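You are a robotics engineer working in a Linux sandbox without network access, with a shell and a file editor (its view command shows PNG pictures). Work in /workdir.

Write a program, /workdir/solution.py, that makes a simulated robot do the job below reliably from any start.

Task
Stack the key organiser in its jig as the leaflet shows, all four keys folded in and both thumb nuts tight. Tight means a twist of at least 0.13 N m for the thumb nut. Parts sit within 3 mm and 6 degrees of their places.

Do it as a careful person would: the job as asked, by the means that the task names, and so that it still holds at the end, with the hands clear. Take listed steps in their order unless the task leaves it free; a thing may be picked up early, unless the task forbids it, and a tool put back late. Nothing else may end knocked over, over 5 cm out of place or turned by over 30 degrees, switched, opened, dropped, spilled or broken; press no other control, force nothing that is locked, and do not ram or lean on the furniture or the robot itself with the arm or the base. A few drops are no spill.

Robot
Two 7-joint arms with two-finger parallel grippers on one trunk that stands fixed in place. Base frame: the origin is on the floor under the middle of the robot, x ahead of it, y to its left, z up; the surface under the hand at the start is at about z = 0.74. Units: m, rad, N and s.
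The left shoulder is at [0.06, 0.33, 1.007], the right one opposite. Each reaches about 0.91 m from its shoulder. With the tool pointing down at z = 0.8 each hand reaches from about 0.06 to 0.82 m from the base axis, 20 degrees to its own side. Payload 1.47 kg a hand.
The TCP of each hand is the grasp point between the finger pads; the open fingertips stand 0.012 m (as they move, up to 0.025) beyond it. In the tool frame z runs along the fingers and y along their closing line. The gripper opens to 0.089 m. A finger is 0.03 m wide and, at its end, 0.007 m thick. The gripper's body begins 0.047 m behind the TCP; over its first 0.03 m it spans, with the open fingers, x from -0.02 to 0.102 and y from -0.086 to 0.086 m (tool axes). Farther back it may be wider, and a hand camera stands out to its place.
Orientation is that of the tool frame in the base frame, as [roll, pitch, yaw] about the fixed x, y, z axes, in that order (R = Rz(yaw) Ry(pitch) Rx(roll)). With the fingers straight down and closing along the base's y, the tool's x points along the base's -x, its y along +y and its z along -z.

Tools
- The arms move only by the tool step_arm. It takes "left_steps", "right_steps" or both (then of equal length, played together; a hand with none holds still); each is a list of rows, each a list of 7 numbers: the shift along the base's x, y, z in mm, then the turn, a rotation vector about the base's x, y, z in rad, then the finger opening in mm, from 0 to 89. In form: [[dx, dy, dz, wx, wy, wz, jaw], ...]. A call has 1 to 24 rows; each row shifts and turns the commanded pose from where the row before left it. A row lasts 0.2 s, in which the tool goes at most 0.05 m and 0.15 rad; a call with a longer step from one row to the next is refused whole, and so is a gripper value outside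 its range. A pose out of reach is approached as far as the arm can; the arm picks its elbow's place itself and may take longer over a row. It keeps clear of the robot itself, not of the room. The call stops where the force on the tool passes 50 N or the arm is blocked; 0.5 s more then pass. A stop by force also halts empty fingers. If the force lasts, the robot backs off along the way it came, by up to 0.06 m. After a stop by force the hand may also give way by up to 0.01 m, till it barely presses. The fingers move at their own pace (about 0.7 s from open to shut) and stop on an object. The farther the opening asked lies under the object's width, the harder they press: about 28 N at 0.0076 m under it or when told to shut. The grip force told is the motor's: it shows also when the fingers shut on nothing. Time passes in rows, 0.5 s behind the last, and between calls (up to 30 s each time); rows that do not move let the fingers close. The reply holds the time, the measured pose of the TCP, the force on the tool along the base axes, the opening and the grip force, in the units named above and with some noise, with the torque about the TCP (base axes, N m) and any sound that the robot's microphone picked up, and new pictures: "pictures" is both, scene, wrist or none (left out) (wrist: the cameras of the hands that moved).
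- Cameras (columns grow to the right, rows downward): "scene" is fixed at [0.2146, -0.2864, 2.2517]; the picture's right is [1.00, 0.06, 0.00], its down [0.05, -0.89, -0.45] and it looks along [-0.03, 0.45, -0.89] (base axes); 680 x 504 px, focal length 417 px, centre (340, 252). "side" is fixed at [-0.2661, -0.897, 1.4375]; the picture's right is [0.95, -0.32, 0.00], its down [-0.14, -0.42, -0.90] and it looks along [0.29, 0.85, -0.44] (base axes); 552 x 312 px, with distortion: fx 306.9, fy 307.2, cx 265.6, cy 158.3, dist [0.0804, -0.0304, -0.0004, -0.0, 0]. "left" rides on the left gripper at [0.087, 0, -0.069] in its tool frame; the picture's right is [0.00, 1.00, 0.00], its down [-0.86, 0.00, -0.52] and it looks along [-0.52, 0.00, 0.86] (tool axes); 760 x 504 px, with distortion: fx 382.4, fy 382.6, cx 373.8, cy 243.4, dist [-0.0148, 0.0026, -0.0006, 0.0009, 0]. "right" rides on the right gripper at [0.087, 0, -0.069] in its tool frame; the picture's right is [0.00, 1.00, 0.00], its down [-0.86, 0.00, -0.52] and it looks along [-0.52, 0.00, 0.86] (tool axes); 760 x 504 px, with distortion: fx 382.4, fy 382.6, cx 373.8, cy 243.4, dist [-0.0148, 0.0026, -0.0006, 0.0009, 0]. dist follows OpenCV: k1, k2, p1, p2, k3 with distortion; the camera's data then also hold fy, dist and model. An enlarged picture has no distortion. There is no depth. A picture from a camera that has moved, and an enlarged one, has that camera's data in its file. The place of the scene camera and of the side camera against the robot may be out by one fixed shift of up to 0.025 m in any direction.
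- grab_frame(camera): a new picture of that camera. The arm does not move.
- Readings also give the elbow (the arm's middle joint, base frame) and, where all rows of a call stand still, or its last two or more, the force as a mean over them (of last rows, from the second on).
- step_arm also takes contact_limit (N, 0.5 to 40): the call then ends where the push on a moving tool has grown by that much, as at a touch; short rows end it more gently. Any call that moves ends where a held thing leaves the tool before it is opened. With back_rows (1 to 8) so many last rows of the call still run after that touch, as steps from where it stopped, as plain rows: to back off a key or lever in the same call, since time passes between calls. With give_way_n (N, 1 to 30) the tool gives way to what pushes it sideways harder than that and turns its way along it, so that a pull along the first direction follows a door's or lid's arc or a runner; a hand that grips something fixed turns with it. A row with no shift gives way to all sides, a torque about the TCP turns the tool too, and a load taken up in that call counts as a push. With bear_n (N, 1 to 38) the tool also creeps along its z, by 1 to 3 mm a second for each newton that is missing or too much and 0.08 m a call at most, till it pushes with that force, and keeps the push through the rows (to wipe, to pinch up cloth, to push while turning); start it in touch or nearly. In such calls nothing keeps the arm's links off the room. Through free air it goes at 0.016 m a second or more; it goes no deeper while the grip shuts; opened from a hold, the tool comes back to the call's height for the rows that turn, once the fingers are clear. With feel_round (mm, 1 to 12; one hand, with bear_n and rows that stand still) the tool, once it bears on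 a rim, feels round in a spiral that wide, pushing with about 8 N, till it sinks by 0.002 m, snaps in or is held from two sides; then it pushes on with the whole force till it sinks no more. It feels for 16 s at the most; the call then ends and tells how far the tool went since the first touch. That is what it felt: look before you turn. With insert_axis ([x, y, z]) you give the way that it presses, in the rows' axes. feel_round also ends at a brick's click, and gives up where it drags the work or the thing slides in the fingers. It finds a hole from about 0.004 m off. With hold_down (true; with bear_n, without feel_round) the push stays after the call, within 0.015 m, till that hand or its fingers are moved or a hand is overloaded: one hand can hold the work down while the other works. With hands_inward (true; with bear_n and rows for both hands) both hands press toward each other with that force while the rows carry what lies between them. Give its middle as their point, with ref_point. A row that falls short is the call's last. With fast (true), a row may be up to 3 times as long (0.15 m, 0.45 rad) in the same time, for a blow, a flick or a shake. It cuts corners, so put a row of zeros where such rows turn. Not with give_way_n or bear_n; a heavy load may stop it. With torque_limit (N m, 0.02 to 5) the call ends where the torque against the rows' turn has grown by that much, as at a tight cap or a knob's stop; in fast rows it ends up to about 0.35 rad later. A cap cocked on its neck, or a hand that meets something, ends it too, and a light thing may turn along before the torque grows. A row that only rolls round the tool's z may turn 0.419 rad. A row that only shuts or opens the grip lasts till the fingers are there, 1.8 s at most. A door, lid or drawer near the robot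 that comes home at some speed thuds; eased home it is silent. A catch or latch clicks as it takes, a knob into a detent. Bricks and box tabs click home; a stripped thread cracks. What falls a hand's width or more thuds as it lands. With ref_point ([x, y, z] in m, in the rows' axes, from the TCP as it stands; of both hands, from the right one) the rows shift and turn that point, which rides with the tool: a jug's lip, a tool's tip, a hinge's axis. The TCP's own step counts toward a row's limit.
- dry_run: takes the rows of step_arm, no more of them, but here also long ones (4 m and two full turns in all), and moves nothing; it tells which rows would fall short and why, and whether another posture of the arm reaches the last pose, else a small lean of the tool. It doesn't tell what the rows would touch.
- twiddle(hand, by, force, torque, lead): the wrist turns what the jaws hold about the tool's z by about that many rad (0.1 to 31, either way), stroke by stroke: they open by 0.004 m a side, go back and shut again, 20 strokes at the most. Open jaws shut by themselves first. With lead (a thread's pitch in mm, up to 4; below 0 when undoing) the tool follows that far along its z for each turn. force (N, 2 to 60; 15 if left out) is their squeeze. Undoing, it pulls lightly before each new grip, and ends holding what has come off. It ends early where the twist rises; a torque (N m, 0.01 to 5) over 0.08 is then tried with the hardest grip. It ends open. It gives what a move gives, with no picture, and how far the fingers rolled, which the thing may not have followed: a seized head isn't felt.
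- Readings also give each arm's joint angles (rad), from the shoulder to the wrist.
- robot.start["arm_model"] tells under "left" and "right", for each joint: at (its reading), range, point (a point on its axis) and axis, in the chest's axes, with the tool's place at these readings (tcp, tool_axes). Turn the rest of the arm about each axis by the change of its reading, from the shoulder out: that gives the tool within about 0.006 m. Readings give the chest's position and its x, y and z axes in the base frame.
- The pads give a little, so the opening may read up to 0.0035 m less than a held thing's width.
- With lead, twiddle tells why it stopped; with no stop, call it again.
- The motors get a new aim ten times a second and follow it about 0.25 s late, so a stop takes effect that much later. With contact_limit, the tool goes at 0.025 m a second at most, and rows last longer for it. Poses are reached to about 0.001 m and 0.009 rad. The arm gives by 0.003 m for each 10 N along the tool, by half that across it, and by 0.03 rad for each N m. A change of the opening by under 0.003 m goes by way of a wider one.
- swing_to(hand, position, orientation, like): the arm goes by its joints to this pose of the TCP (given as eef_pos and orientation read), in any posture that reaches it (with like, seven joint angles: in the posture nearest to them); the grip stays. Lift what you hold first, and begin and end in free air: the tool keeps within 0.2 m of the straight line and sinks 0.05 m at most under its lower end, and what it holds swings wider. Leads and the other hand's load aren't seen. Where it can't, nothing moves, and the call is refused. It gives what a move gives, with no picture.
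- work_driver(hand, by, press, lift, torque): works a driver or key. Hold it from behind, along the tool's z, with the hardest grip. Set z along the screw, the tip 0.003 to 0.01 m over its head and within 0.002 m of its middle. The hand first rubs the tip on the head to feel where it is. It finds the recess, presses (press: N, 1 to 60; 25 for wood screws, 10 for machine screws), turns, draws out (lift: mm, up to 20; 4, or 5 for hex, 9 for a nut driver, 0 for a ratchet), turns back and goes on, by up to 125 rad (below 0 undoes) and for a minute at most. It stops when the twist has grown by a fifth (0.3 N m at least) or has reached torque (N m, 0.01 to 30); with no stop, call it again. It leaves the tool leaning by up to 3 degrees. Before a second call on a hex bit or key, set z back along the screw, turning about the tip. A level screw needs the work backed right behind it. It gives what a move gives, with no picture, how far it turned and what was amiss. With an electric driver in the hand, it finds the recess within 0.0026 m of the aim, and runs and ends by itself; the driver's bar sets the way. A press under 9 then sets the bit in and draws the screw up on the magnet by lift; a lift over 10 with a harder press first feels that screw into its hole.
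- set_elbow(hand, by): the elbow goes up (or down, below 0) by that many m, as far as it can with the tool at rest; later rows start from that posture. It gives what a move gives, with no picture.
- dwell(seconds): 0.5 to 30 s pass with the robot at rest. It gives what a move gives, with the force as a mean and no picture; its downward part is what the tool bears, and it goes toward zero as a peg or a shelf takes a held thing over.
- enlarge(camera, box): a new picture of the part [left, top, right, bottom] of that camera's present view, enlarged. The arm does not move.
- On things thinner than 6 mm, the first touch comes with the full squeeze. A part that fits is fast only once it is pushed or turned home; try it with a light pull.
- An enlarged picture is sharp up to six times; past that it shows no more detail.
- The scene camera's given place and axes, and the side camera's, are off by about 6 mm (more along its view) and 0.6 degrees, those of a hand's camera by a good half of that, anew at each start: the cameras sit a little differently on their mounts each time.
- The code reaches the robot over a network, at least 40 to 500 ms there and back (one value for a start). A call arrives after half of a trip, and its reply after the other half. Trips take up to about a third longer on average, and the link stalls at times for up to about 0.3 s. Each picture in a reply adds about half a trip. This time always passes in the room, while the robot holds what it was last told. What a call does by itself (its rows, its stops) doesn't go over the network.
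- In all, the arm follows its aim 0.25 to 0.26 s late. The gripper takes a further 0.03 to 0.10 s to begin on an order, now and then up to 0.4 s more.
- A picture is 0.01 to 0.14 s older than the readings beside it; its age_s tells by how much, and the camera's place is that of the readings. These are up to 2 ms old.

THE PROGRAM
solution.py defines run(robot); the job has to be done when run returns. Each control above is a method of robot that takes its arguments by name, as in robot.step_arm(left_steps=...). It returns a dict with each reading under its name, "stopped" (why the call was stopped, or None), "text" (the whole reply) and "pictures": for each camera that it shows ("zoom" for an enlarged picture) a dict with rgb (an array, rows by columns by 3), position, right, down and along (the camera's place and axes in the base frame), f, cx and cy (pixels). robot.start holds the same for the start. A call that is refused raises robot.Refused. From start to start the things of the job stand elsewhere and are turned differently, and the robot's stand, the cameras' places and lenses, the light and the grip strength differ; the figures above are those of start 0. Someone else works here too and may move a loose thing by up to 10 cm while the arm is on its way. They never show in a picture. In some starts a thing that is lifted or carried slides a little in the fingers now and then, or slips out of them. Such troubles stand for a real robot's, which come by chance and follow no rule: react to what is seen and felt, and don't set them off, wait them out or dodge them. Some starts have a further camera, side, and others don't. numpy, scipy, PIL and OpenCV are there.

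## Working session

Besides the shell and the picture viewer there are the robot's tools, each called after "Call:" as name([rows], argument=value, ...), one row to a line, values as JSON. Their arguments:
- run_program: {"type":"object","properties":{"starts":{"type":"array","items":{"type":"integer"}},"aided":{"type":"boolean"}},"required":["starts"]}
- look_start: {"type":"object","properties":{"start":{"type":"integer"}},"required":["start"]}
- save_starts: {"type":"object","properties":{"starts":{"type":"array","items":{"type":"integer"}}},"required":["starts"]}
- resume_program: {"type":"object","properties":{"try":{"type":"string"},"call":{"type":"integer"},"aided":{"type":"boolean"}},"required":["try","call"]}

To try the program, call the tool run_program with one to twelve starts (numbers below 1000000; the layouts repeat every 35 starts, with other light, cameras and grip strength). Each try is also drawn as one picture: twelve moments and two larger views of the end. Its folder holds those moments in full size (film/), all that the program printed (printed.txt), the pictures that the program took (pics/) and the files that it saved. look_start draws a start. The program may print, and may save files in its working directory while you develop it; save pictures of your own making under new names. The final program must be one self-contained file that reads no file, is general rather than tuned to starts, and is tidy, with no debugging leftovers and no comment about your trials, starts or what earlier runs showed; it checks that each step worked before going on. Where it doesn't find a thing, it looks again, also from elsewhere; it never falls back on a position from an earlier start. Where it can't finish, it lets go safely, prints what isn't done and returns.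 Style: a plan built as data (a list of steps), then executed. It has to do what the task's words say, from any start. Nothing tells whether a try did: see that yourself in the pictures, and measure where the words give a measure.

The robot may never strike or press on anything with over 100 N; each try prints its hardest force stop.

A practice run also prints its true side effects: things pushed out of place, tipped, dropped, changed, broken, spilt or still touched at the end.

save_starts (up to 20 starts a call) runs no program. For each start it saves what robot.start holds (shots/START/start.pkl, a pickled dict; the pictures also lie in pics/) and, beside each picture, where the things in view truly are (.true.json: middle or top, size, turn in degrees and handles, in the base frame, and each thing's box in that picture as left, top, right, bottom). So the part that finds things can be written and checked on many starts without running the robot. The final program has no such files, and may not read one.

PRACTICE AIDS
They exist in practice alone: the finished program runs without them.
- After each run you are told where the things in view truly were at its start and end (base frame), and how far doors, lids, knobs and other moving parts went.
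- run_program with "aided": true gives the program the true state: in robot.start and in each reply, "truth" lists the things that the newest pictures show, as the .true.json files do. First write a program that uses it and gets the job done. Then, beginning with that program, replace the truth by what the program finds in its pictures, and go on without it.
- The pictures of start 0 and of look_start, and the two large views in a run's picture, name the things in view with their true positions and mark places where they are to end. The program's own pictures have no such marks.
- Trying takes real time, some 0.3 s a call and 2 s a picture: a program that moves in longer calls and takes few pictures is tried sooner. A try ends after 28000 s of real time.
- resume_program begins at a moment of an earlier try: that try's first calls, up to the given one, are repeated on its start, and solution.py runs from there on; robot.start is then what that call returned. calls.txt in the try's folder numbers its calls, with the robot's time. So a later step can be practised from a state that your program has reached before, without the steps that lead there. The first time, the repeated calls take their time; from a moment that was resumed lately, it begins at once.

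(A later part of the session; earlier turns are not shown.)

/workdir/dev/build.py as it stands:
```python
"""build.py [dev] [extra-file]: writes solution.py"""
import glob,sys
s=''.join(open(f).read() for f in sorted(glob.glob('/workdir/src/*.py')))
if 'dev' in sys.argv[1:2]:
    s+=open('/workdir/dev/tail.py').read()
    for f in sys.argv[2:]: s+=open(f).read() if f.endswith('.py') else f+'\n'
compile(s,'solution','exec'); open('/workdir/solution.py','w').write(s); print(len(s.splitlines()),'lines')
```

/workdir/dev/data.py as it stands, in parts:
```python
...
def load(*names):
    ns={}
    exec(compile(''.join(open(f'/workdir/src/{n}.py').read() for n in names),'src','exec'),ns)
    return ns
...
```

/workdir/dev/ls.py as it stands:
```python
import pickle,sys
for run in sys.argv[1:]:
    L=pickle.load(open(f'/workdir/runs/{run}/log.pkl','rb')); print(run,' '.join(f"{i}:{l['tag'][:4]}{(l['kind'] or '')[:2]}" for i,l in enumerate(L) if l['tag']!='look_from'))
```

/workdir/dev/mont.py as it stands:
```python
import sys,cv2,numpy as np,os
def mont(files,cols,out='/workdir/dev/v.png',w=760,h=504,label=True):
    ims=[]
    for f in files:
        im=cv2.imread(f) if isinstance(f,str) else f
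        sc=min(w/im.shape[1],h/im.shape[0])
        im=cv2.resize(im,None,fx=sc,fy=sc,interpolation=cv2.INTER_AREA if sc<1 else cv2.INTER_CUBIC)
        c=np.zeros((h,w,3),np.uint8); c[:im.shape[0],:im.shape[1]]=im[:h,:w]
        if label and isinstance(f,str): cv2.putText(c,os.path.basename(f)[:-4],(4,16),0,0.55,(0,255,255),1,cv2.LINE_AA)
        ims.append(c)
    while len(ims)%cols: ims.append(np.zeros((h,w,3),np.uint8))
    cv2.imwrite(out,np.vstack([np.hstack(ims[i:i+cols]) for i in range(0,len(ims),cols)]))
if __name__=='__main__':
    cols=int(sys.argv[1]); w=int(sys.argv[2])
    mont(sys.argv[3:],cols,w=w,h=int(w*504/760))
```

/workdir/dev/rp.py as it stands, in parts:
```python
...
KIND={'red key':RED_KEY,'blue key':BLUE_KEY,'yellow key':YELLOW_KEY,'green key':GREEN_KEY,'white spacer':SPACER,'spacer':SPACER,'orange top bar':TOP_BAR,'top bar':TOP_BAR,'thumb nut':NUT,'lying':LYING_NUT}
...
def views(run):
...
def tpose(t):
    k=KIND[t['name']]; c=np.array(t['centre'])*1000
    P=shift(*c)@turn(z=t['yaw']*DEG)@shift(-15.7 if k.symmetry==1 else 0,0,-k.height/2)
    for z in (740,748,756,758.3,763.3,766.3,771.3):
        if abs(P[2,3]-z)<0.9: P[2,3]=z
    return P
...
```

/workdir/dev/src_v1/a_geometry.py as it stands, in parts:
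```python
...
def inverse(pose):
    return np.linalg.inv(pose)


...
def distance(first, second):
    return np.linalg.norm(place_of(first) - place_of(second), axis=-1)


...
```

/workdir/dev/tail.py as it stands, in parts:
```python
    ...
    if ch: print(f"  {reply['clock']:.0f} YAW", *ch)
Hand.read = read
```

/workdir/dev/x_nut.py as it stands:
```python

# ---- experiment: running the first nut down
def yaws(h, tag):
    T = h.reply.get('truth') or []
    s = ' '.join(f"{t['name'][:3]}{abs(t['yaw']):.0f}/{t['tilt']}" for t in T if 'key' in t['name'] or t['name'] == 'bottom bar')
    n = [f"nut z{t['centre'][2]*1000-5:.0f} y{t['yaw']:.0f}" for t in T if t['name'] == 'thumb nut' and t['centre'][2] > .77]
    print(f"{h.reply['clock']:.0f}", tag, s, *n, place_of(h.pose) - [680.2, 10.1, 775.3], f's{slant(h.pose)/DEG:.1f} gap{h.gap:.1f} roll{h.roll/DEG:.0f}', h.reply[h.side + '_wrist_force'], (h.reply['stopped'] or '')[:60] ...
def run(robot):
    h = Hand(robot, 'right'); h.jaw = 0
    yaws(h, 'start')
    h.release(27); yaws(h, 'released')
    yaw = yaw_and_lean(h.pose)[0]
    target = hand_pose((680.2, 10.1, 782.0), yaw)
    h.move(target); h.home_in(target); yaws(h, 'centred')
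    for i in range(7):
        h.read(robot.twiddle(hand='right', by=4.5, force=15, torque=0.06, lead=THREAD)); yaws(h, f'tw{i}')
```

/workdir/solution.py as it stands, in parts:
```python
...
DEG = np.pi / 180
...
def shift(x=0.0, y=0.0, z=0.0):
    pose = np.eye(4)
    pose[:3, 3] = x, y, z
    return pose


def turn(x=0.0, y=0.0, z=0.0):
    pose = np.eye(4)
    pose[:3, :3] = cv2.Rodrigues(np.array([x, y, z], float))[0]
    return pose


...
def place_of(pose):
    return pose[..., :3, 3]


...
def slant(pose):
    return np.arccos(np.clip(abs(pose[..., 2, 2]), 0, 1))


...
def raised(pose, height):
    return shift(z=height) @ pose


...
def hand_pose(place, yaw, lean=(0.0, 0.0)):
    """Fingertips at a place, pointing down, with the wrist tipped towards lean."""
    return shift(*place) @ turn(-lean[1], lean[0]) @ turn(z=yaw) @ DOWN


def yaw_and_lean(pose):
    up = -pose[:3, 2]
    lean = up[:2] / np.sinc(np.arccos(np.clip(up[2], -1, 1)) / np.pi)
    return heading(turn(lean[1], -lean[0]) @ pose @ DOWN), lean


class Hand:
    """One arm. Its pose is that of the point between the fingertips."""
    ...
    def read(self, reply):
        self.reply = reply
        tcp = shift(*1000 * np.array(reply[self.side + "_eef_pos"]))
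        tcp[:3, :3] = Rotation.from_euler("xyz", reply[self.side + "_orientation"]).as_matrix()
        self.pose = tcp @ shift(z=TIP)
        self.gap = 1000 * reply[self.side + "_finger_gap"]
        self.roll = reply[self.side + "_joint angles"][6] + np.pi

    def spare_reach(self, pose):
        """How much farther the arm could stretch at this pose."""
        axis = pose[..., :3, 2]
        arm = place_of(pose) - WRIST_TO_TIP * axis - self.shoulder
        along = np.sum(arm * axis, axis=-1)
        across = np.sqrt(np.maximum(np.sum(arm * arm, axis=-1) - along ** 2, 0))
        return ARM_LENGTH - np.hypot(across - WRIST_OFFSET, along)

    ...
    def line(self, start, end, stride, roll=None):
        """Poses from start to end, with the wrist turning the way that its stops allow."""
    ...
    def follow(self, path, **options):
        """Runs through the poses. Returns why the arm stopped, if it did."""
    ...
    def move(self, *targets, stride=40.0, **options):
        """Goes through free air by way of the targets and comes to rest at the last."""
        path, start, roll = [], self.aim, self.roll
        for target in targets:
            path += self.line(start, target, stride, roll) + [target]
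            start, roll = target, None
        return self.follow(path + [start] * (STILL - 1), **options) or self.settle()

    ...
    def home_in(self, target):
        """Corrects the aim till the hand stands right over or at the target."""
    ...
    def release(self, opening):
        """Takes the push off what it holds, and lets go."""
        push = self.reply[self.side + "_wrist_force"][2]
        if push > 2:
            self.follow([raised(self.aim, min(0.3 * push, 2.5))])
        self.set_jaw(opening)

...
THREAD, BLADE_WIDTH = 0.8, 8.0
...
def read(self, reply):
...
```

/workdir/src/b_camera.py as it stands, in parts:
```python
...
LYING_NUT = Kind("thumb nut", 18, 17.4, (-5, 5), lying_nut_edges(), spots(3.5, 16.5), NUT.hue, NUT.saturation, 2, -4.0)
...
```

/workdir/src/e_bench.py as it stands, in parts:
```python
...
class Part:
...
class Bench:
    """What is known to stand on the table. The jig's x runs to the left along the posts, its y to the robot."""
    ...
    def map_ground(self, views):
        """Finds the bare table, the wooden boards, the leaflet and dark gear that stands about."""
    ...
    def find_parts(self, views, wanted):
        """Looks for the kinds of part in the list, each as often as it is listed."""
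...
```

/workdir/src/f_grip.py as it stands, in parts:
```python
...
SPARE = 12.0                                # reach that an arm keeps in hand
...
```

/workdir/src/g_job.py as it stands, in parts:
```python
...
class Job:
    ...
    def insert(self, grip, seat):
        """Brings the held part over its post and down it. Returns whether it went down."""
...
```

Call:
resume_program(try="019_start110", call=240, aided=true)

```text
start 110: the program ran to its end; ended at 645 s after 13 calls; force stops 0; side effects: none; picture: runs/020_start110/film.png
truly, at the start (base frame, m): red key middle [0.597, 0.172, 0.758], turned -83.0 degrees; blue key middle [0.688, 0.183, 0.758], turned -83.0 degrees; yellow key middle [0.551, 0.167, 0.758], turned -83.0 degrees; green key middle [0.642, 0.178, 0.758], turned -83.0 degrees; white spacer middle [0.687, -0.199, 0.757], turned -96.0 degrees; white spacer middle [0.681, -0.258, 0.757], turned -96.0 degrees; orange top bar middle [0.739, -0.234, 0.758], turned -96.0 degrees; thumb nut middle [0.718, 0.043, 0.745], turned -180.0 degrees; thumb nut middle [0.614, -0.054, 0.745], turned -91.0 degrees; ribbed beech board middle [0.619, 0.175, 0.748], turned -83.0 degrees; camera middle [0.605, -0.455, 0.781], turned -90.0 degrees; recorder middle [0.625, -0.765, 0.767], turned -90.0 degrees
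truly, at the end (base frame, m): red key middle [0.679, -0.005, 0.761], turned -92.0 degrees; blue key middle [0.68, -0.064, 0.761], turned 90.0 degrees; yellow key middle [0.679, -0.005, 0.769], turned -91.0 degrees; green key middle [0.679, -0.064, 0.769], turned 90.0 degrees; white spacer middle [0.679, -0.08, 0.765], turned -98.0 degrees; white spacer middle [0.679, 0.01, 0.765], turned -83.0 degrees; orange top bar middle [0.679, -0.035, 0.773], turned -90.0 degrees; thumb nut middle [0.718, 0.043, 0.745], turned -180.0 degrees; thumb nut middle [0.68, 0.01, 0.781], turned -89.0 degrees; bottom bar middle [0.68, -0.035, 0.768], turned -90.0 degrees; ribbed beech board middle [0.619, 0.175, 0.748], turned -83.0 degrees; leaflet middle [0.913, 0.01, 0.873], turned -92.0 degrees; ribbed beech board middle [0.675, -0.225, 0.748], turned -96.0 degrees; microphone middle [0.77, -0.385, 0.82], turned -90.0 degrees
497 start red92/0 blu90/0 yel91/0 gre90/0 bot90/0 nut z782 y-83 [ 0.1 -0.4  7. ] s0.7 gap16.6 roll190 [-1.1, -0.2, 0.5] stopped in row 7 (right hand): the force on the tool changed
498 released red92/0 blu90/0 yel91/0 gre90/0 bot90/0 nut z780 y-82 [ 0.2 -0.3  6.9] s0.6 gap26.8 roll190 [-0.2, -0.3, 0.1] 
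503 centred red92/0 blu90/0 yel91/0 gre90/0 bot90/0 nut z780 y-82 [ 0.3 -0.2  7.2] s0.1 gap26.8 roll191 [0.3, -0.6, 0.0] 
521 tw0 red92/0 blu89/0 yel91/0 gre89/0 bot90/0 nut z779 y20 [ 0.8 -0.3  6.7] s0.2 gap25.9 roll261 [0.6, -0.1, -0.7] 
537 tw1 red92/0 blu90/0 yel91/0 gre89/0 bot90/0 nut z779 y122 [0.4 0.5 5.8] s0.2 gap25.9 roll331 [0.6, -0.3, -0.3] 
562 tw2 red92/0 blu90/0 yel91/0 gre90/0 bot90/0 nut z778 y-136 [-0.1 -0.4  5.6] s0.6 gap25.9 roll234 [-0.7, -0.1, 0.0] 
579 tw3 red92/0 blu89/0 yel91/0 gre89/0 bot90/0 nut z777 y-35 [ 0.1 -0.9  5.6] s1.0 gap25.9 roll308 [-0.4, -0.5, -0.2] 
603 tw4 red92/0 blu90/0 yel91/0 gre90/0 bot90/0 nut z777 y68 [ 0.4 -0.2  5.2] s1.1 gap25.9 roll211 [-0.2, 0.7, 0.2] 
621 tw5 red92/0 blu90/0 yel91/0 gre90/0 bot90/0 nut z776 y169 [-0.4  0.3  5.5] s1.3 gap25.9 roll285 [-0.7, 0.9, -0.5] 
645 tw6 red92/0 blu90/0 yel91/0 gre90/0 bot90/0 nut z776 y-89 [-0.6  0.5  5.1] s1.5 gap25.9 roll188 [0.4, -0.6, 0.8]
```

```bash
cd /workdir
cut -c1-200 runs/019_start113/printed.txt; python3 dev/ls.py 019_start113
```

```text
  26 settle astray
  35 settle astray
  53 settle astray
  59 settle astray
  65 settle astray
  81 find_parts [730.   14.9 740. ] h90 s0 | spa[ 673 -158  756] spa[ 677 -218  756] thu[797 -87 740] thu[ 576 -152  748] yel[590 174 756] blu[727 193 756] gre[681 186 756] top[ 731 -183  756] red[636
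  124 pick l red key c1.1 direct slant4 held[ 2.4  0.  -1. ] gap22.1 roll111
  127 settle astray
  130 settle astray
  132 see_held [ 2.4  0.  -1. ] h0 s4
  154 feel 2.1
  154 insert True [ 1.1 -0.4  1.9] F[2.0, 1.2, 1.5]
  160 on_post [-0.  -1.2  0. ] h0 s0
  175 approach c8.3 [727.4 193.  756. ] h-82 s0
  184 pick l blue key c8.3 direct slant21 held[-7.5  0.   0.7] gap21.9 roll289
  197 see_held [-8.4  0.   0.2] h-179 s21
  206 insert True [0.2 0.2 1.9] F[-0.1, -0.4, -0.5]
  211 on_post [0. 0. 0.] h0 s0
  231 pick l spacer c2.2 direct slant16 held[-0.4  0.  -0.5] gap20.3 roll179
  235 settle astray
  239 see_held [ 0.   0.  -0.3] h-180 s16
  245 insert True [-0.  -0.7  2.8] F[1.4, -0.4, 1.3]
  249 on_post [0. 0. 0.] h0 s0
  259 settle astray
  264 settle astray
While trying to put a spacer on the right post: the spacer is askew in the fingers.
  286 settle astray
  297 settle astray
  305 settle astray
  313 settle astray
  319 settle astray
  322 find_parts [730.   14.9 740. ] h90 s0 | spa[ 678 -221  756] thu[ 575 -158  748] thu[798 -87 740] yel[590 174 756] top[ 732 -185  752] gre[682 186 756]
While trying to put a spacer on the right post: the spacer is askew in the fingers.
  360 settle astray
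  366 settle astray
  386 settle astray
  393 settle astray
  395 find_parts [730.   14.9 740. ] h90 s0 | spa[ 678 -221  756] thu[797 -87 740] top[ 730 -185  756] gre[682 186 756] yel[590 174 756] LY[ 832 -450  743]
  433 pick r spacer c0.7 direct slant9 held[ 0.1  0.  -0.1] gap20.2 roll140
  437 settle astray
  441 see_held [1.1 0.  0.2] h180 s9
  450 insert True [ 0.4 -0.3  1.4] F[0.2, -0.4, 1.0]
  455 on_post [ 0.8 -0.4  0. ] h0 s0
  468 settle astray
  478 set_jaw 0.0 z761.8 s6.4
  480 YAW red98
  482 YAW red89
  482 set_jaw 0.0 z761.8 s6.4
  483 YAW red98
  485 YAW red89
  485 set_jaw 0.0 z762.0 s6.5
  486 YAW red101
  489 YAW red85
  489 set_jaw 0.1 z761.5 s6.4
  491 YAW red88
  506 home_in [ 0.4 -1.2]
  507 YAW red84
  507 set_jaw 0.2 z761.7 s6.2
  509 YAW red68 blu94
  511 YAW red82 blu91
  511 set_jaw 0.1 z761.5 s6.3
  512 YAW red66 blu94
  514 YAW red81 blu86
  514 set_jaw 0.0 z761.5 s6.1
  516 YAW red63 blu89
  518 YAW red79 blu86
  518 set_jaw 0.0 z761.4 s6.4
  520 YAW red66 blu91
  529 YAW red82 blu87
  529 set_jaw 0.0 z761.4 s6.3
  530 YAW red61 blu91
  533 YAW red70 blu89
  533 set_jaw 0.1 z760.8 s6.5
  534 YAW red58 blu97
  536 YAW red69 blu90
  536 set_jaw 0.0 z760.5 s6.0
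  537 YAW red55 blu98
  540 YAW red61 blu88
  540 set_jaw 0.2 z760.3 s6.2
  541 YAW red50 blu90
  554 YAW red56
  554 set_jaw 0.1 z760.6 s6.2
  555 YAW red52 blu96
  557 YAW red55 blu93
  557 set_jaw 0.3 z760.8 s6.0
  559 YAW red53 blu102
  561 YAW red58 blu89
  561 set_jaw 0.0 z760.8 s6.4
  562 YAW red52 blu97
  564 YAW red59 blu91
  564 set_jaw 0.1 z760.6 s6.4
  566 YAW red53 blu98
  578 YAW red56 blu91
  578 set_jaw 0.0 z760.6 s6.2
  579 YAW red50 blu95
  582 YAW red56 blu90
  582 set_jaw 0.1 z760.7 s6.3
  583 YAW red49 blu96
  585 YAW red55 blu92
  585 set_jaw 0.0 z760.5 s6.2
  586 YAW red51 blu100
  588 YAW red55 blu91
  588 set_jaw 0.0 z760.8 s6.3
  590 YAW red51 blu101
  599 YAW red56 blu91
  599 set_jaw 0.1 z761.1 s6.1
  600 YAW red52 blu99
  602 YAW red57 blu94
  602 set_jaw 0.0 z760.7 s6.2
  604 YAW red53 blu101
  606 YAW red60 blu90
  606 set_jaw 0.2 z760.7 s6.5
  607 YAW red53 blu96
  609 YAW red61 blu88
  609 set_jaw 0.2 z760.3 s6.3
  611 YAW red51 blu91
  626 home_in [ 0.1 -0.7]
  627 YAW red54 blu88
  627 set_jaw 0.1 z760.9 s6.2
  628 YAW red51 blu90
  630 YAW red56
  630 set_jaw 0.1 z760.5 s6.3
  632 YAW red50 blu99
  634 YAW red55 blu91
  634 set_jaw 0.1 z760.7 s6.2
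  635 YAW red49 blu95
  638 YAW red55 blu87
  638 set_jaw 0.0 z760.1 s6.6
  640 YAW red51 blu85
  651 YAW red55 blu87
  651 set_jaw 0.0 z760.5 s6.2
  652 YAW blu79
  655 YAW red57 blu85
  655 set_jaw 0.0 z760.4 s6.4
  656 YAW red51 blu78
  658 YAW red57 blu83
  658 set_jaw 0.0 z760.5 s6.0
  659 YAW red51 blu68
  662 YAW red57 blu77
  662 set_jaw 0.0 z759.5 s6.2
  663 YAW red51 blu64
  676 settle astray
Not done: fold the lower keys in; put the yellow key on the left post; put the green key on the right post; fold all keys in; put the top bar on both posts; start a nut on the left post; run the left 
019_start113 9:apprre 10:apprre 11:see_re 12:on_pre 13:apprbl 14:apprbl 15:see_bl 16:on_pbl 17:apprsp 18:apprsp 19:see_sp 20:on_psp 21:apprsp 22:apprsp 27:apprsp 28:apprsp 33:apprsp 34:apprsp 35:see_sp 36:on_psp
```

```bash
cd /workdir/runs; python3 - <<'E'
import cv2,sys
sys.path.insert(0,'/workdir/dev')
from mont import mont
fs=['019_start110/s30_on_post.png','019_start110/s34_on_post.png','019_start110/s38_on_post.png','019_start105/s42_on_post.png','019_start105/s05_look_from.png','019_start110/s42_on_post.png']
mont([cv2.imread(f)[60:460,80:680] for f in fs],2,w=900,h=600)
E
```

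```text
(no output)
```

View /workdir/dev/v.png

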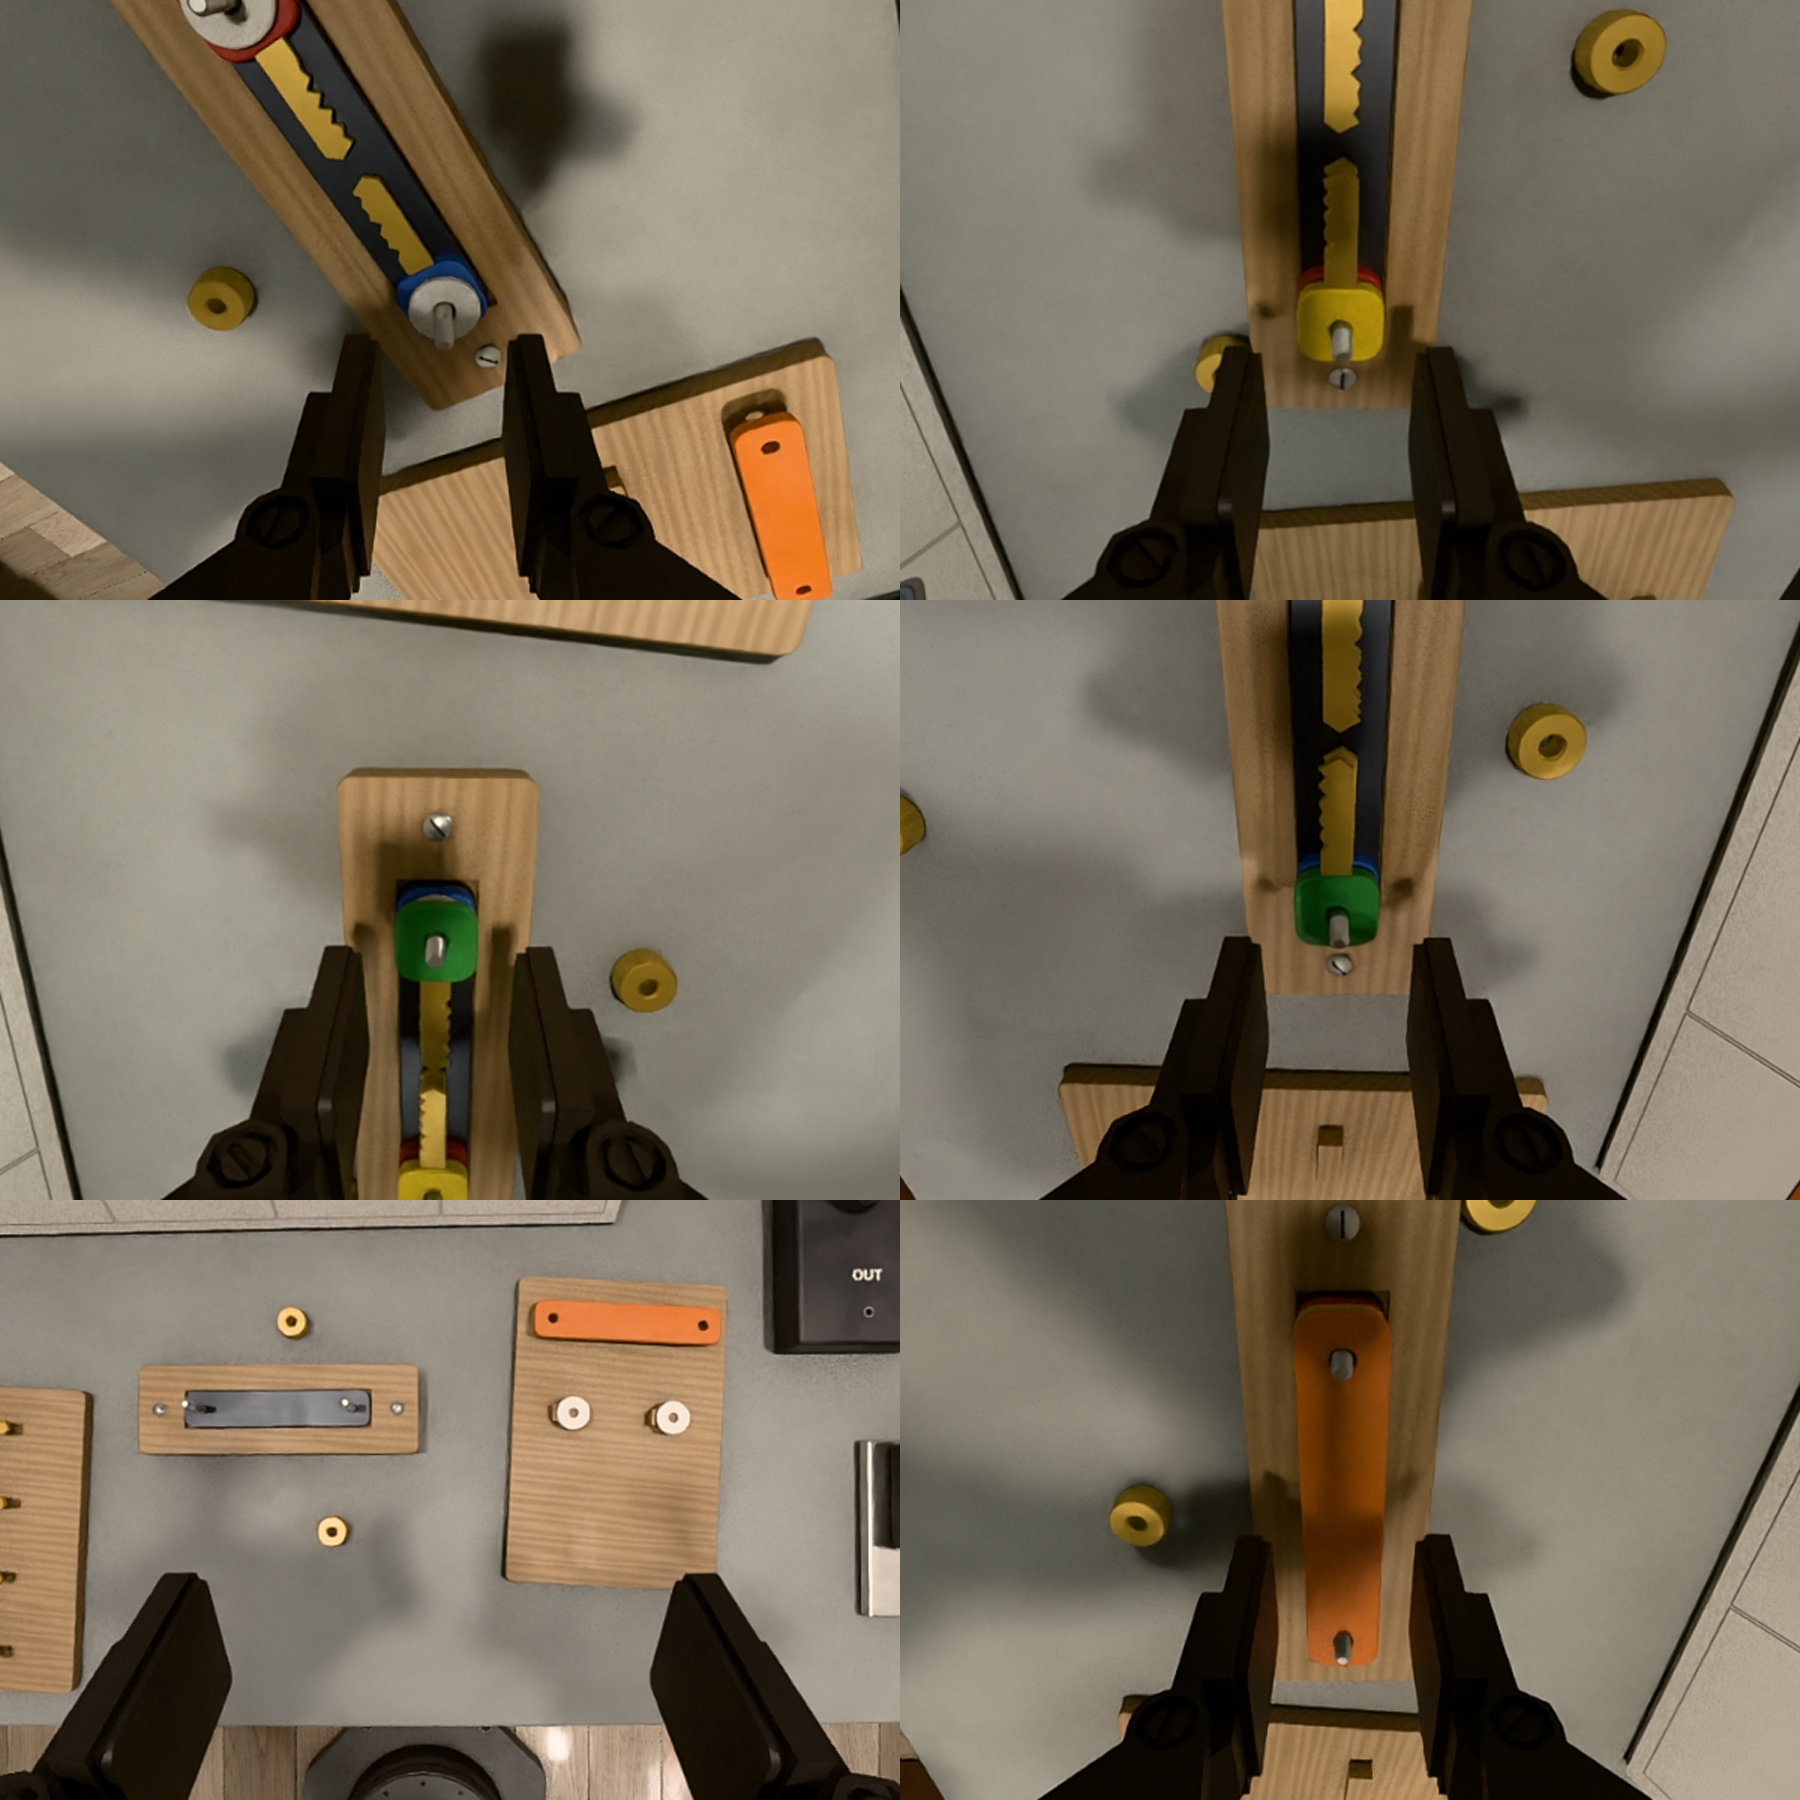

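```bash
cd /workdir; python3 - <<'E'
s=open('dev/x_nut.py').read()
s=s[:s.index('def run(robot):')]+'''def run(robot):
    h = Hand(robot, 'right'); h.jaw = 0
    h.release(27); yaws(h, 'released')
    z = 782.0
    for i in range(5):
        yaw = yaw_and_lean(h.pose)[0]
        lean = 3.5 * DEG * np.array([-0.91, -0.41])
        target = hand_pose((680.2, 10.1, z), yaw, lean) @ shift(z=3)
        h.aim = h.pose; h.jaw = 27
        h.move(target); h.home_in(target); yaws(h, 'centred')
        h.read(robot.twiddle(hand='right', by=6, force=15, torque=0.06, lead=THREAD)); yaws(h, f'tw{i}'); z -= 0.7
    print(h.reply['text'])
    # reach test, high above the table
    h.aim = h.pose; h.move(raised(h.pose, 60)); h.jaw = 27
    for r in (712, 716, 720, 722, 724, 727):
        target = hand_pose((60 + r * np.cos(0.42), -330 + r * np.sin(0.42), 800), 0.42 + np.pi)
        h.move(target); e0 = place_of(h.pose) - place_of(target); h.home_in(target)
        out = [f'{place_of(h.pose) - place_of(target)} s{slant(h.pose)/DEG:.1f}']
        for a in (1.2, -1.2):
            h.follow(h.line(h.aim, h.aim @ turn(z=a), 40, h.roll) + [h.aim @ turn(z=a)] * 2); out.append(f'{place_of(h.pose) - place_of(target)} s{slant(h.pose)/DEG:.1f}')
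        print(r, f'spare {h.spare_reach(target):.1f}', e0, *out, h.reply['right_joint angles'][3], h.reply['stopped'], flush=True)
'''
open('dev/x_nut2.py','w').write(s)
E
python3 dev/build.py dev dev/x_nut2.py; sed -i 's/^Hand.read = read$//; s/^_wrap(Hand, .*$//' solution.py
```

```text
1371 lines
```

Call:
resume_program(try="019_start110", call=240, aided=true)

```text
start 110: the program ran to its end; ended at 725 s after 71 calls; force stops 0; side effects: none; picture: runs/021_start110/film.png
truly, at the start (base frame, m): red key middle [0.597, 0.172, 0.758], turned -83.0 degrees; blue key middle [0.688, 0.183, 0.758], turned -83.0 degrees; yellow key middle [0.551, 0.167, 0.758], turned -83.0 degrees; green key middle [0.642, 0.178, 0.758], turned -83.0 degrees; white spacer middle [0.687, -0.199, 0.757], turned -96.0 degrees; white spacer middle [0.681, -0.258, 0.757], turned -96.0 degrees; orange top bar middle [0.739, -0.234, 0.758], turned -96.0 degrees; thumb nut middle [0.718, 0.043, 0.745], turned -180.0 degrees; thumb nut middle [0.614, -0.054, 0.745], turned -91.0 degrees; ribbed beech board middle [0.619, 0.175, 0.748], turned -83.0 degrees; camera middle [0.605, -0.455, 0.781], turned -90.0 degrees; recorder middle [0.625, -0.765, 0.767], turned -90.0 degrees
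truly, at the end (base frame, m): red key middle [0.679, -0.005, 0.761], turned -93.0 degrees; blue key middle [0.68, -0.064, 0.761], turned 90.0 degrees; yellow key middle [0.679, -0.005, 0.769], turned -92.0 degrees; green key middle [0.68, -0.063, 0.769], turned 89.0 degrees; white spacer middle [0.68, 0.01, 0.765], turned -83.0 degrees; orange top bar middle [0.679, -0.034, 0.773], turned -90.0 degrees; thumb nut middle [0.718, 0.043, 0.745], turned -180.0 degrees; thumb nut middle [0.68, 0.01, 0.781], turned -1.0 degrees; bottom bar middle [0.68, -0.035, 0.768], turned -90.0 degrees; leaflet middle [0.913, 0.01, 0.873], turned -92.0 degrees; ribbed beech board middle [0.675, -0.225, 0.748], turned -96.0 degrees; ribbed beech board middle [0.619, 0.175, 0.748], turned -83.0 degrees; microphone middle [0.77, -0.385, 0.82], turned -90.0 degrees; camera middle [0.605, -0.455, 0.781], turned -90.0 degrees
.5  1.2  3.5] s3.6 gap26.1 roll174 [-0.4, 0.6, -0.6] 
529 centred red92/0 blu90/0 yel91/0 gre90/0 bot90/0 nut z779 y-66 [ 0.3 -0.   3.6] s3.6 gap26.9 roll174 [0.3, 0.3, -0.6] 
549 tw1 red92/0 blu90/0 yel91/0 gre90/0 bot90/0 nut z778 y-50 [-0.6  0.8  3.8] s3.5 gap25.9 roll322 [0.6, -0.1, -0.7] 
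550 centred red92/0 blu90/0 yel91/0 gre90/0 bot90/0 nut z778 y-50 [0.3 0.2 2.1] s3.6 gap27.1 roll322 [0.6, -0.3, -0.3] 
578 tw2 red92/0 blu90/0 yel92/0 gre90/0 bot90/0 nut z777 y-34 [-0.3  0.3  1.4] s3.5 gap26.1 roll305 [-0.1, 0.0, -0.4] 
584 centred red92/0 blu90/0 yel92/0 gre90/0 bot90/0 nut z777 y-34 [0.1 0.1 1.6] s3.5 gap26.6 roll305 [0.0, 0.3, 0.8] 
612 tw3 red93/0 blu90/0 yel92/0 gre90/0 bot90/0 nut z777 y-18 [-1.   0.4  1.8] s3.5 gap26.0 roll290 [0.6, 0.1, 0.5] 
617 centred red93/0 blu90/0 yel92/0 gre90/0 bot90/0 nut z777 y-18 [ 0.2 -0.1  0.5] s3.5 gap26.8 roll290 [-0.2, -0.7, 0.3] 
644 tw4 red93/0 blu90/0 yel92/0 gre89/0 bot90/0 nut z776 y-1 [-0.8  0.4  1.4] s3.9 gap25.9 roll275 [0.0, -0.1, -0.3] 
clock: 644.0
left_eef_pos: [0.4004, 0.4284, 1.0458]
left_orientation: [3.14, 0.004, -0.002]
left_wrist_force: [-0.4, -0.2, -0.2]
left_mean force: [-0.19, -0.04, -0.1]
left_wrist_torque: [0.01, 0.0, -0.01]
left_finger_gap: 0.0499
left_gripper_force: 0.0
left_joint angles: [0.168, -0.456, -0.363, 2.218, -0.159, 1.36, -0.129]
left_elbow: [-0.0196, 0.3624, 1.2933]
right_eef_pos: [0.6778, 0.01, 0.8013]
right_orientation: [-3.073, -0.003, -1.208]
right_wrist_force: [0.0, -0.1, -0.3]
right_mean force: [0.1, 0.19, 0.11]
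right_wrist_torque: [-0.01, 0.0, -0.01]
right_finger_gap: 0.0259
right_gripper_force: 0.1
right_joint angles: [0.597, 0.984, -0.159, 1.058, 0.138, 1.044, 1.653]
right_elbow: [0.2907, -0.1835, 1.1296]
chest position: [0.0002, -0.0, 1.0072]
chest axes: [[1.0, 0.0, 0.0], [0.0, 1.0, 0.0], [0.0, 0.0, 1.0]]
fingers rolled: 6.004
strokes: 3
712 spare 9.2 [ 2.3  0.4 -0.6] [-0.2  0.3  0.6] s0.2 [ 0.1  0.8 -0.2] s0.1 [-0.6 -0.1 -0.3] s0.2 0.754 None
716 spare 5.3 [0.7 0.3 0.6] [0.2 0.3 0.4] s0.2 [0.3 0.1 0.9] s0.1 [0.5 0.1 0.1] s0.1 0.646 None
720 spare 1.3 [ 0.2 -0.4  0.2] [ 0.2 -0.4  0.2] s0.1 [ 0.9 -0.   0.5] s0.1 [0.6 0.1 0.2] s0.1 0.511 None
722 spare -0.7 [-1.2 -0.6  0.2] [ 0.  -0.  -0.4] s0.1 [-1.  -0.8 -0.1] s0.2 [-0.2 -0.1 -0.1] s0.2 0.464 None
724 spare -2.7 [-2.  -0.9 -0.3] [-1.2 -0.  -0.3] s0.4 [-2.8 -0.5 -0.1] s0.3 [-0.9 -0.9 -0.5] s0.4 0.335 None
727 spare -5.7 [-4.7 -3.   0.2] [-2.2 -0.7 -0.8] s0.7 [-2.4 -1.2 -1.9] s0.7 [-2.1 -1.9 -1.8] s0.6 0.471 None
```

```bash
cd /workdir
cat dev/t_sur.py; for r in runs/01[6-9]_*; do [ -f $r/log.pkl ] && python3 - $r <<'E'
import pickle,sys
L=pickle.load(open(sys.argv[1]+'/log.pkl','rb'))
print(sys.argv[1], len(L), [i for i,l in enumerate(L) if l['tag']=='look_from' and l['pose'][2,3]>900], sum(l['truth'] is not None for l in L))
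E
done; ls runs/010_start36
```

```text
from t_col import *
def report(V,J,TR):
    cell=1.5; grid=level_grid(J,np.arange(-460,400,cell),np.arange(-220,260,cell),755)
    for k in (RED_KEY,BLUE_KEY,YELLOW_KEY,GREEN_KEY,SPACER,TOP_BAR,NUT,LYING_NUT):
        tp=[tpose(t) for t in TR if KIND[t['name']].name==k.name]; out=[]; hit=set()
        for p,sh in sorted(sight(V,k,grid,cell),key=lambda c:-np.mean(c[1])):
            i=int(np.argmin([distance(p,q) for q in tp])); d=place_of(p)-place_of(tp[i]); true=np.linalg.norm(d)<9
            if true: hit.add(i)
            if true or np.mean(sh)>0.25: out.append(('T' if true else 'F')+str((d if true else place_of(inverse(J)@p)).round().astype(int))+(f'{wrap((heading(p)-heading(tp[i]))*k.symmetry)/DEG/k.symmetry:.0f}d' if k.symmetry and true else '')+' '+'/'.join(str(int(100*x)) for x in sh))
        print('  ',k.name[:6].ljust(6),'MISS' if len(hit)<len(tp) and k is not LYING_NUT else '',' | '.join(out))
if __name__=='__main__':
  for n in map(int,sys.argv[1:]):
    V,J=calibrated(n); t=time.time(); print(n); report(V[:4],J,truths(V)); print(round(time.time()-t))
runs/016_start43 9 [0, 1, 2, 5, 6] 9
runs/016_start48 9 [0, 1, 2, 5, 6] 9
runs/016_start61 9 [0, 1, 2, 5, 6] 9
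runs/016_start66 7 [0, 1, 2, 3, 4] 7
runs/017_start47 60 [0, 1, 2, 5, 6, 24, 25, 26, 27, 30, 31, 32, 33, 36, 37, 38, 39, 42, 43, 44, 45, 46, 47, 48, 49, 50, 51, 52, 53, 54, 55, 56, 57] 60
runs/017_start70 100 [0, 1, 2, 5, 6, 21, 22, 23, 24, 40, 41, 42, 58, 59, 60, 61, 64, 65, 66, 67, 70, 71, 72, 73, 76, 77, 78, 79, 82, 83, 84, 85, 88, 89, 90, 91, 94, 95, 96, 97] 100
runs/017_start75 91 [0, 1, 2, 5, 6, 23, 24, 25, 26, 49, 50, 51, 52, 55, 56, 57, 58, 61, 62, 63, 64, 67, 68, 69, 70, 73, 74, 75, 76, 79, 80, 81, 82, 85, 86, 87, 88] 91
runs/017_start78 44 [0, 1, 2, 5, 6, 24, 25, 26, 27] 44
runs/018_start0 2 [] 2
runs/019_start105 61 [0, 1, 2, 5, 6, 23, 24, 25, 26, 43, 44, 45, 46, 53, 54, 55, 56] 61
runs/019_start110 56 [0, 1, 2, 5, 6, 19, 20, 21, 22] 56
runs/019_start113 37 [0, 1, 2, 5, 6, 23, 24, 25, 26, 29, 30, 31, 32] 37
runs/019_start96 57 [0, 1, 2, 5, 6, 19, 20, 21, 22, 25, 26, 27, 28, 31, 32, 33, 34, 37, 38, 39, 40, 43, 44, 45, 46, 51, 52, 53, 54] 57
calls.txt
film
film.png
log.pkl
pics
printed.txt
s00_firstL.png
s01_firstR.png
s02_overL.png
s03_overR.png
s04_leaf.png
solution.py
```

```bash
cd /workdir/dev; cat > t_sur.py <<'E'
"t_sur.py run[:n,n] ... : replays surveys, lists misses and false finds"
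from rp import *
def surveys(V):
    S=[v for v in V if v.tag=='look_from' and v.l['jig'] is not None and v.pose[2,3]>900]
    return [S[i:i+4] for i in range(0,len(S)-3,4)]
def truth_of(W,J):
    T=[]
    for v in W[::-1]:
        for t in v.l['truth'] or []:
            if t['name'] in KIND and not any(u['name']==t['name'] and np.linalg.norm(np.subtract(u['centre'],t['centre']))<0.003 for u in T): T.append(t)
    return T
def stacked(t,J):
    x,y,z=place_of(inverse(J)@tpose(t)); return abs(x)<50 and abs(y)<4 and z>16
if __name__=='__main__':
  for a in sys.argv[1:]:
    run,_,ns=a.partition(':'); V,J=views(run); SS=surveys(V)
    for n in map(int,ns.split(',')) if ns else range(len(SS)):
        W=SS[n]; T=truth_of(W,J); b=Bench(J); t0=time.time()
        b.stacked=[Part(KIND[t['name']],tpose(t)) for t in T if stacked(t,J)]
        loose=[t for t in T if not stacked(t,J)]
        b.map_ground(W); b.find_parts(W,[KIND[t['name']] for t in loose]); out=[]; used=set()
        for t in loose:
            c=[p for p in b.loose if p.kind.name==KIND[t['name']].name and distance(p.pose@shift(z=p.kind.height/2),tpose(t)@shift(z=KIND[t['name']].height/2))<18]
            if not c: out.append(f"MISS {t['name']} {place_of(tpose(t)).round()} tilt{t['tilt']}"); continue
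            p=c[0]; used.add(p); d=place_of(p.pose)-place_of(tpose(t))
            if np.linalg.norm(d)>2.5 or (p.kind is LYING_NUT)!=(t['tilt']>45): out.append(f"off {'LY' if p.kind is LYING_NUT else t['name']} {d.round()} tilt{t['tilt']}")
        out+=[f"FALSE {'LY' if p.kind is LYING_NUT else p.kind.name} {place_of(p.pose).round()}" for p in b.loose if p not in used]
        print(run,n,f'{time.time()-t0:.0f}s',len(loose),*out,sep=' | ',flush=True)
E
(python3 t_sur.py 019_start105 019_start110 019_start113 019_start96 016_start43 016_start48 > /tmp/a.txt 2>&1 &  python3 t_sur.py 016_start61 016_start66 017_start47:0,1,2,5 017_start70:0,1,3,4 017_start75:0,1,2,3 017_start78 > /tmp/b.txt 2>&1; wait); cat /tmp/a.txt /tmp/b.txt
```

```text
019_start105 | 0 | 18s | 9 | MISS white spacer [ 677. -113.  756.] tilt0 | MISS white spacer [ 673. -173.  756.] tilt0 | FALSE spacer [ 480. -100.  761.] | FALSE spacer [849. 203. 744.]
019_start105 | 1 | 15s | 7 | off orange top bar [  7.   2. -16.] tilt0
019_start105 | 2 | 13s | 3
019_start105 | 3 | 8s | 2
019_start110 | 0 | 17s | 9
019_start110 | 1 | 16s | 7 | off orange top bar [ 2.  1. -5.] tilt0
019_start113 | 0 | 16s | 9
019_start113 | 1 | 14s | 6 | off orange top bar [ 2.  0. -4.] tilt0
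019_start113 | 2 | 18s | 6 | MISS thumb nut [ 575. -158.  748.] tilt0 | FALSE LY [ 832. -450.  743.]
019_start96 | 0 | 19s | 9
019_start96 | 1 | 19s | 7 | MISS thumb nut [ 880. -191.  740.] tilt0 | MISS thumb nut [ 602. -200.  748.] tilt0 | FALSE LY [ 769. -289.  748.] | FALSE LY [ 811. -290.  740.]
019_start96 | 2 | 23s | 7 | MISS yellow key [598. 214. 756.] tilt0 | FALSE yellow key [ 840. -451.  748.]
019_start96 | 3 | 21s | 7
019_start96 | 4 | 16s | 7 | off orange top bar [  4.  -3. -16.] tilt0 | MISS thumb nut [ 880. -191.  740.] tilt0 | MISS thumb nut [ 609. -191.  748.] tilt0 | FALSE LY [ 855. -292.  740.] | FALSE LY [ 815. -290.  740.]
019_start96 | 5 | 21s | 7 | MISS yellow key [598. 214. 756.] tilt0 | FALSE yellow key [ 841. -451.  748.]
019_start96 | 6 | 21s | 7 | MISS white spacer [650.  21. 740.] tilt0 | FALSE spacer [888. 166. 740.]
016_start43 | 0 | 22s | 9
016_start48 | 0 | 18s | 9
016_start61 | 0 | 19s | 9
016_start66 | 0 | 17s | 9
017_start47 | 0 | 16s | 9
017_start47 | 1 | 13s | 6 | off orange top bar [ 3. -1. -8.] tilt0
017_start47 | 2 | 18s | 6
017_start47 | 5 | 18s | 6 | MISS white spacer [743.  83. 762.] tilt30 | FALSE spacer [ 773. -205.  764.]
017_start70 | 0 | 18s | 9 | MISS white spacer [ 673. -173.  756.] tilt0 | FALSE spacer [452. -35. 748.]
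017_start70 | 1 | 15s | 6
017_start70 | 3 | 8s | 1
017_start70 | 4 | 6s | 1
017_start75 | 0 | 19s | 9
017_start75 | 1 | 17s | 7 | off white spacer [ 1. -1.  0.] tilt180
017_start75 | 2 | 9s | 2 | off LY [ 0.  1. -3.] tilt90
017_start75 | 3 | 8s | 2
017_start78 | 0 | 18s | 9
017_start78 | 1 | 13s | 5 | off orange top bar [ 0. -0. -3.] tilt0
```

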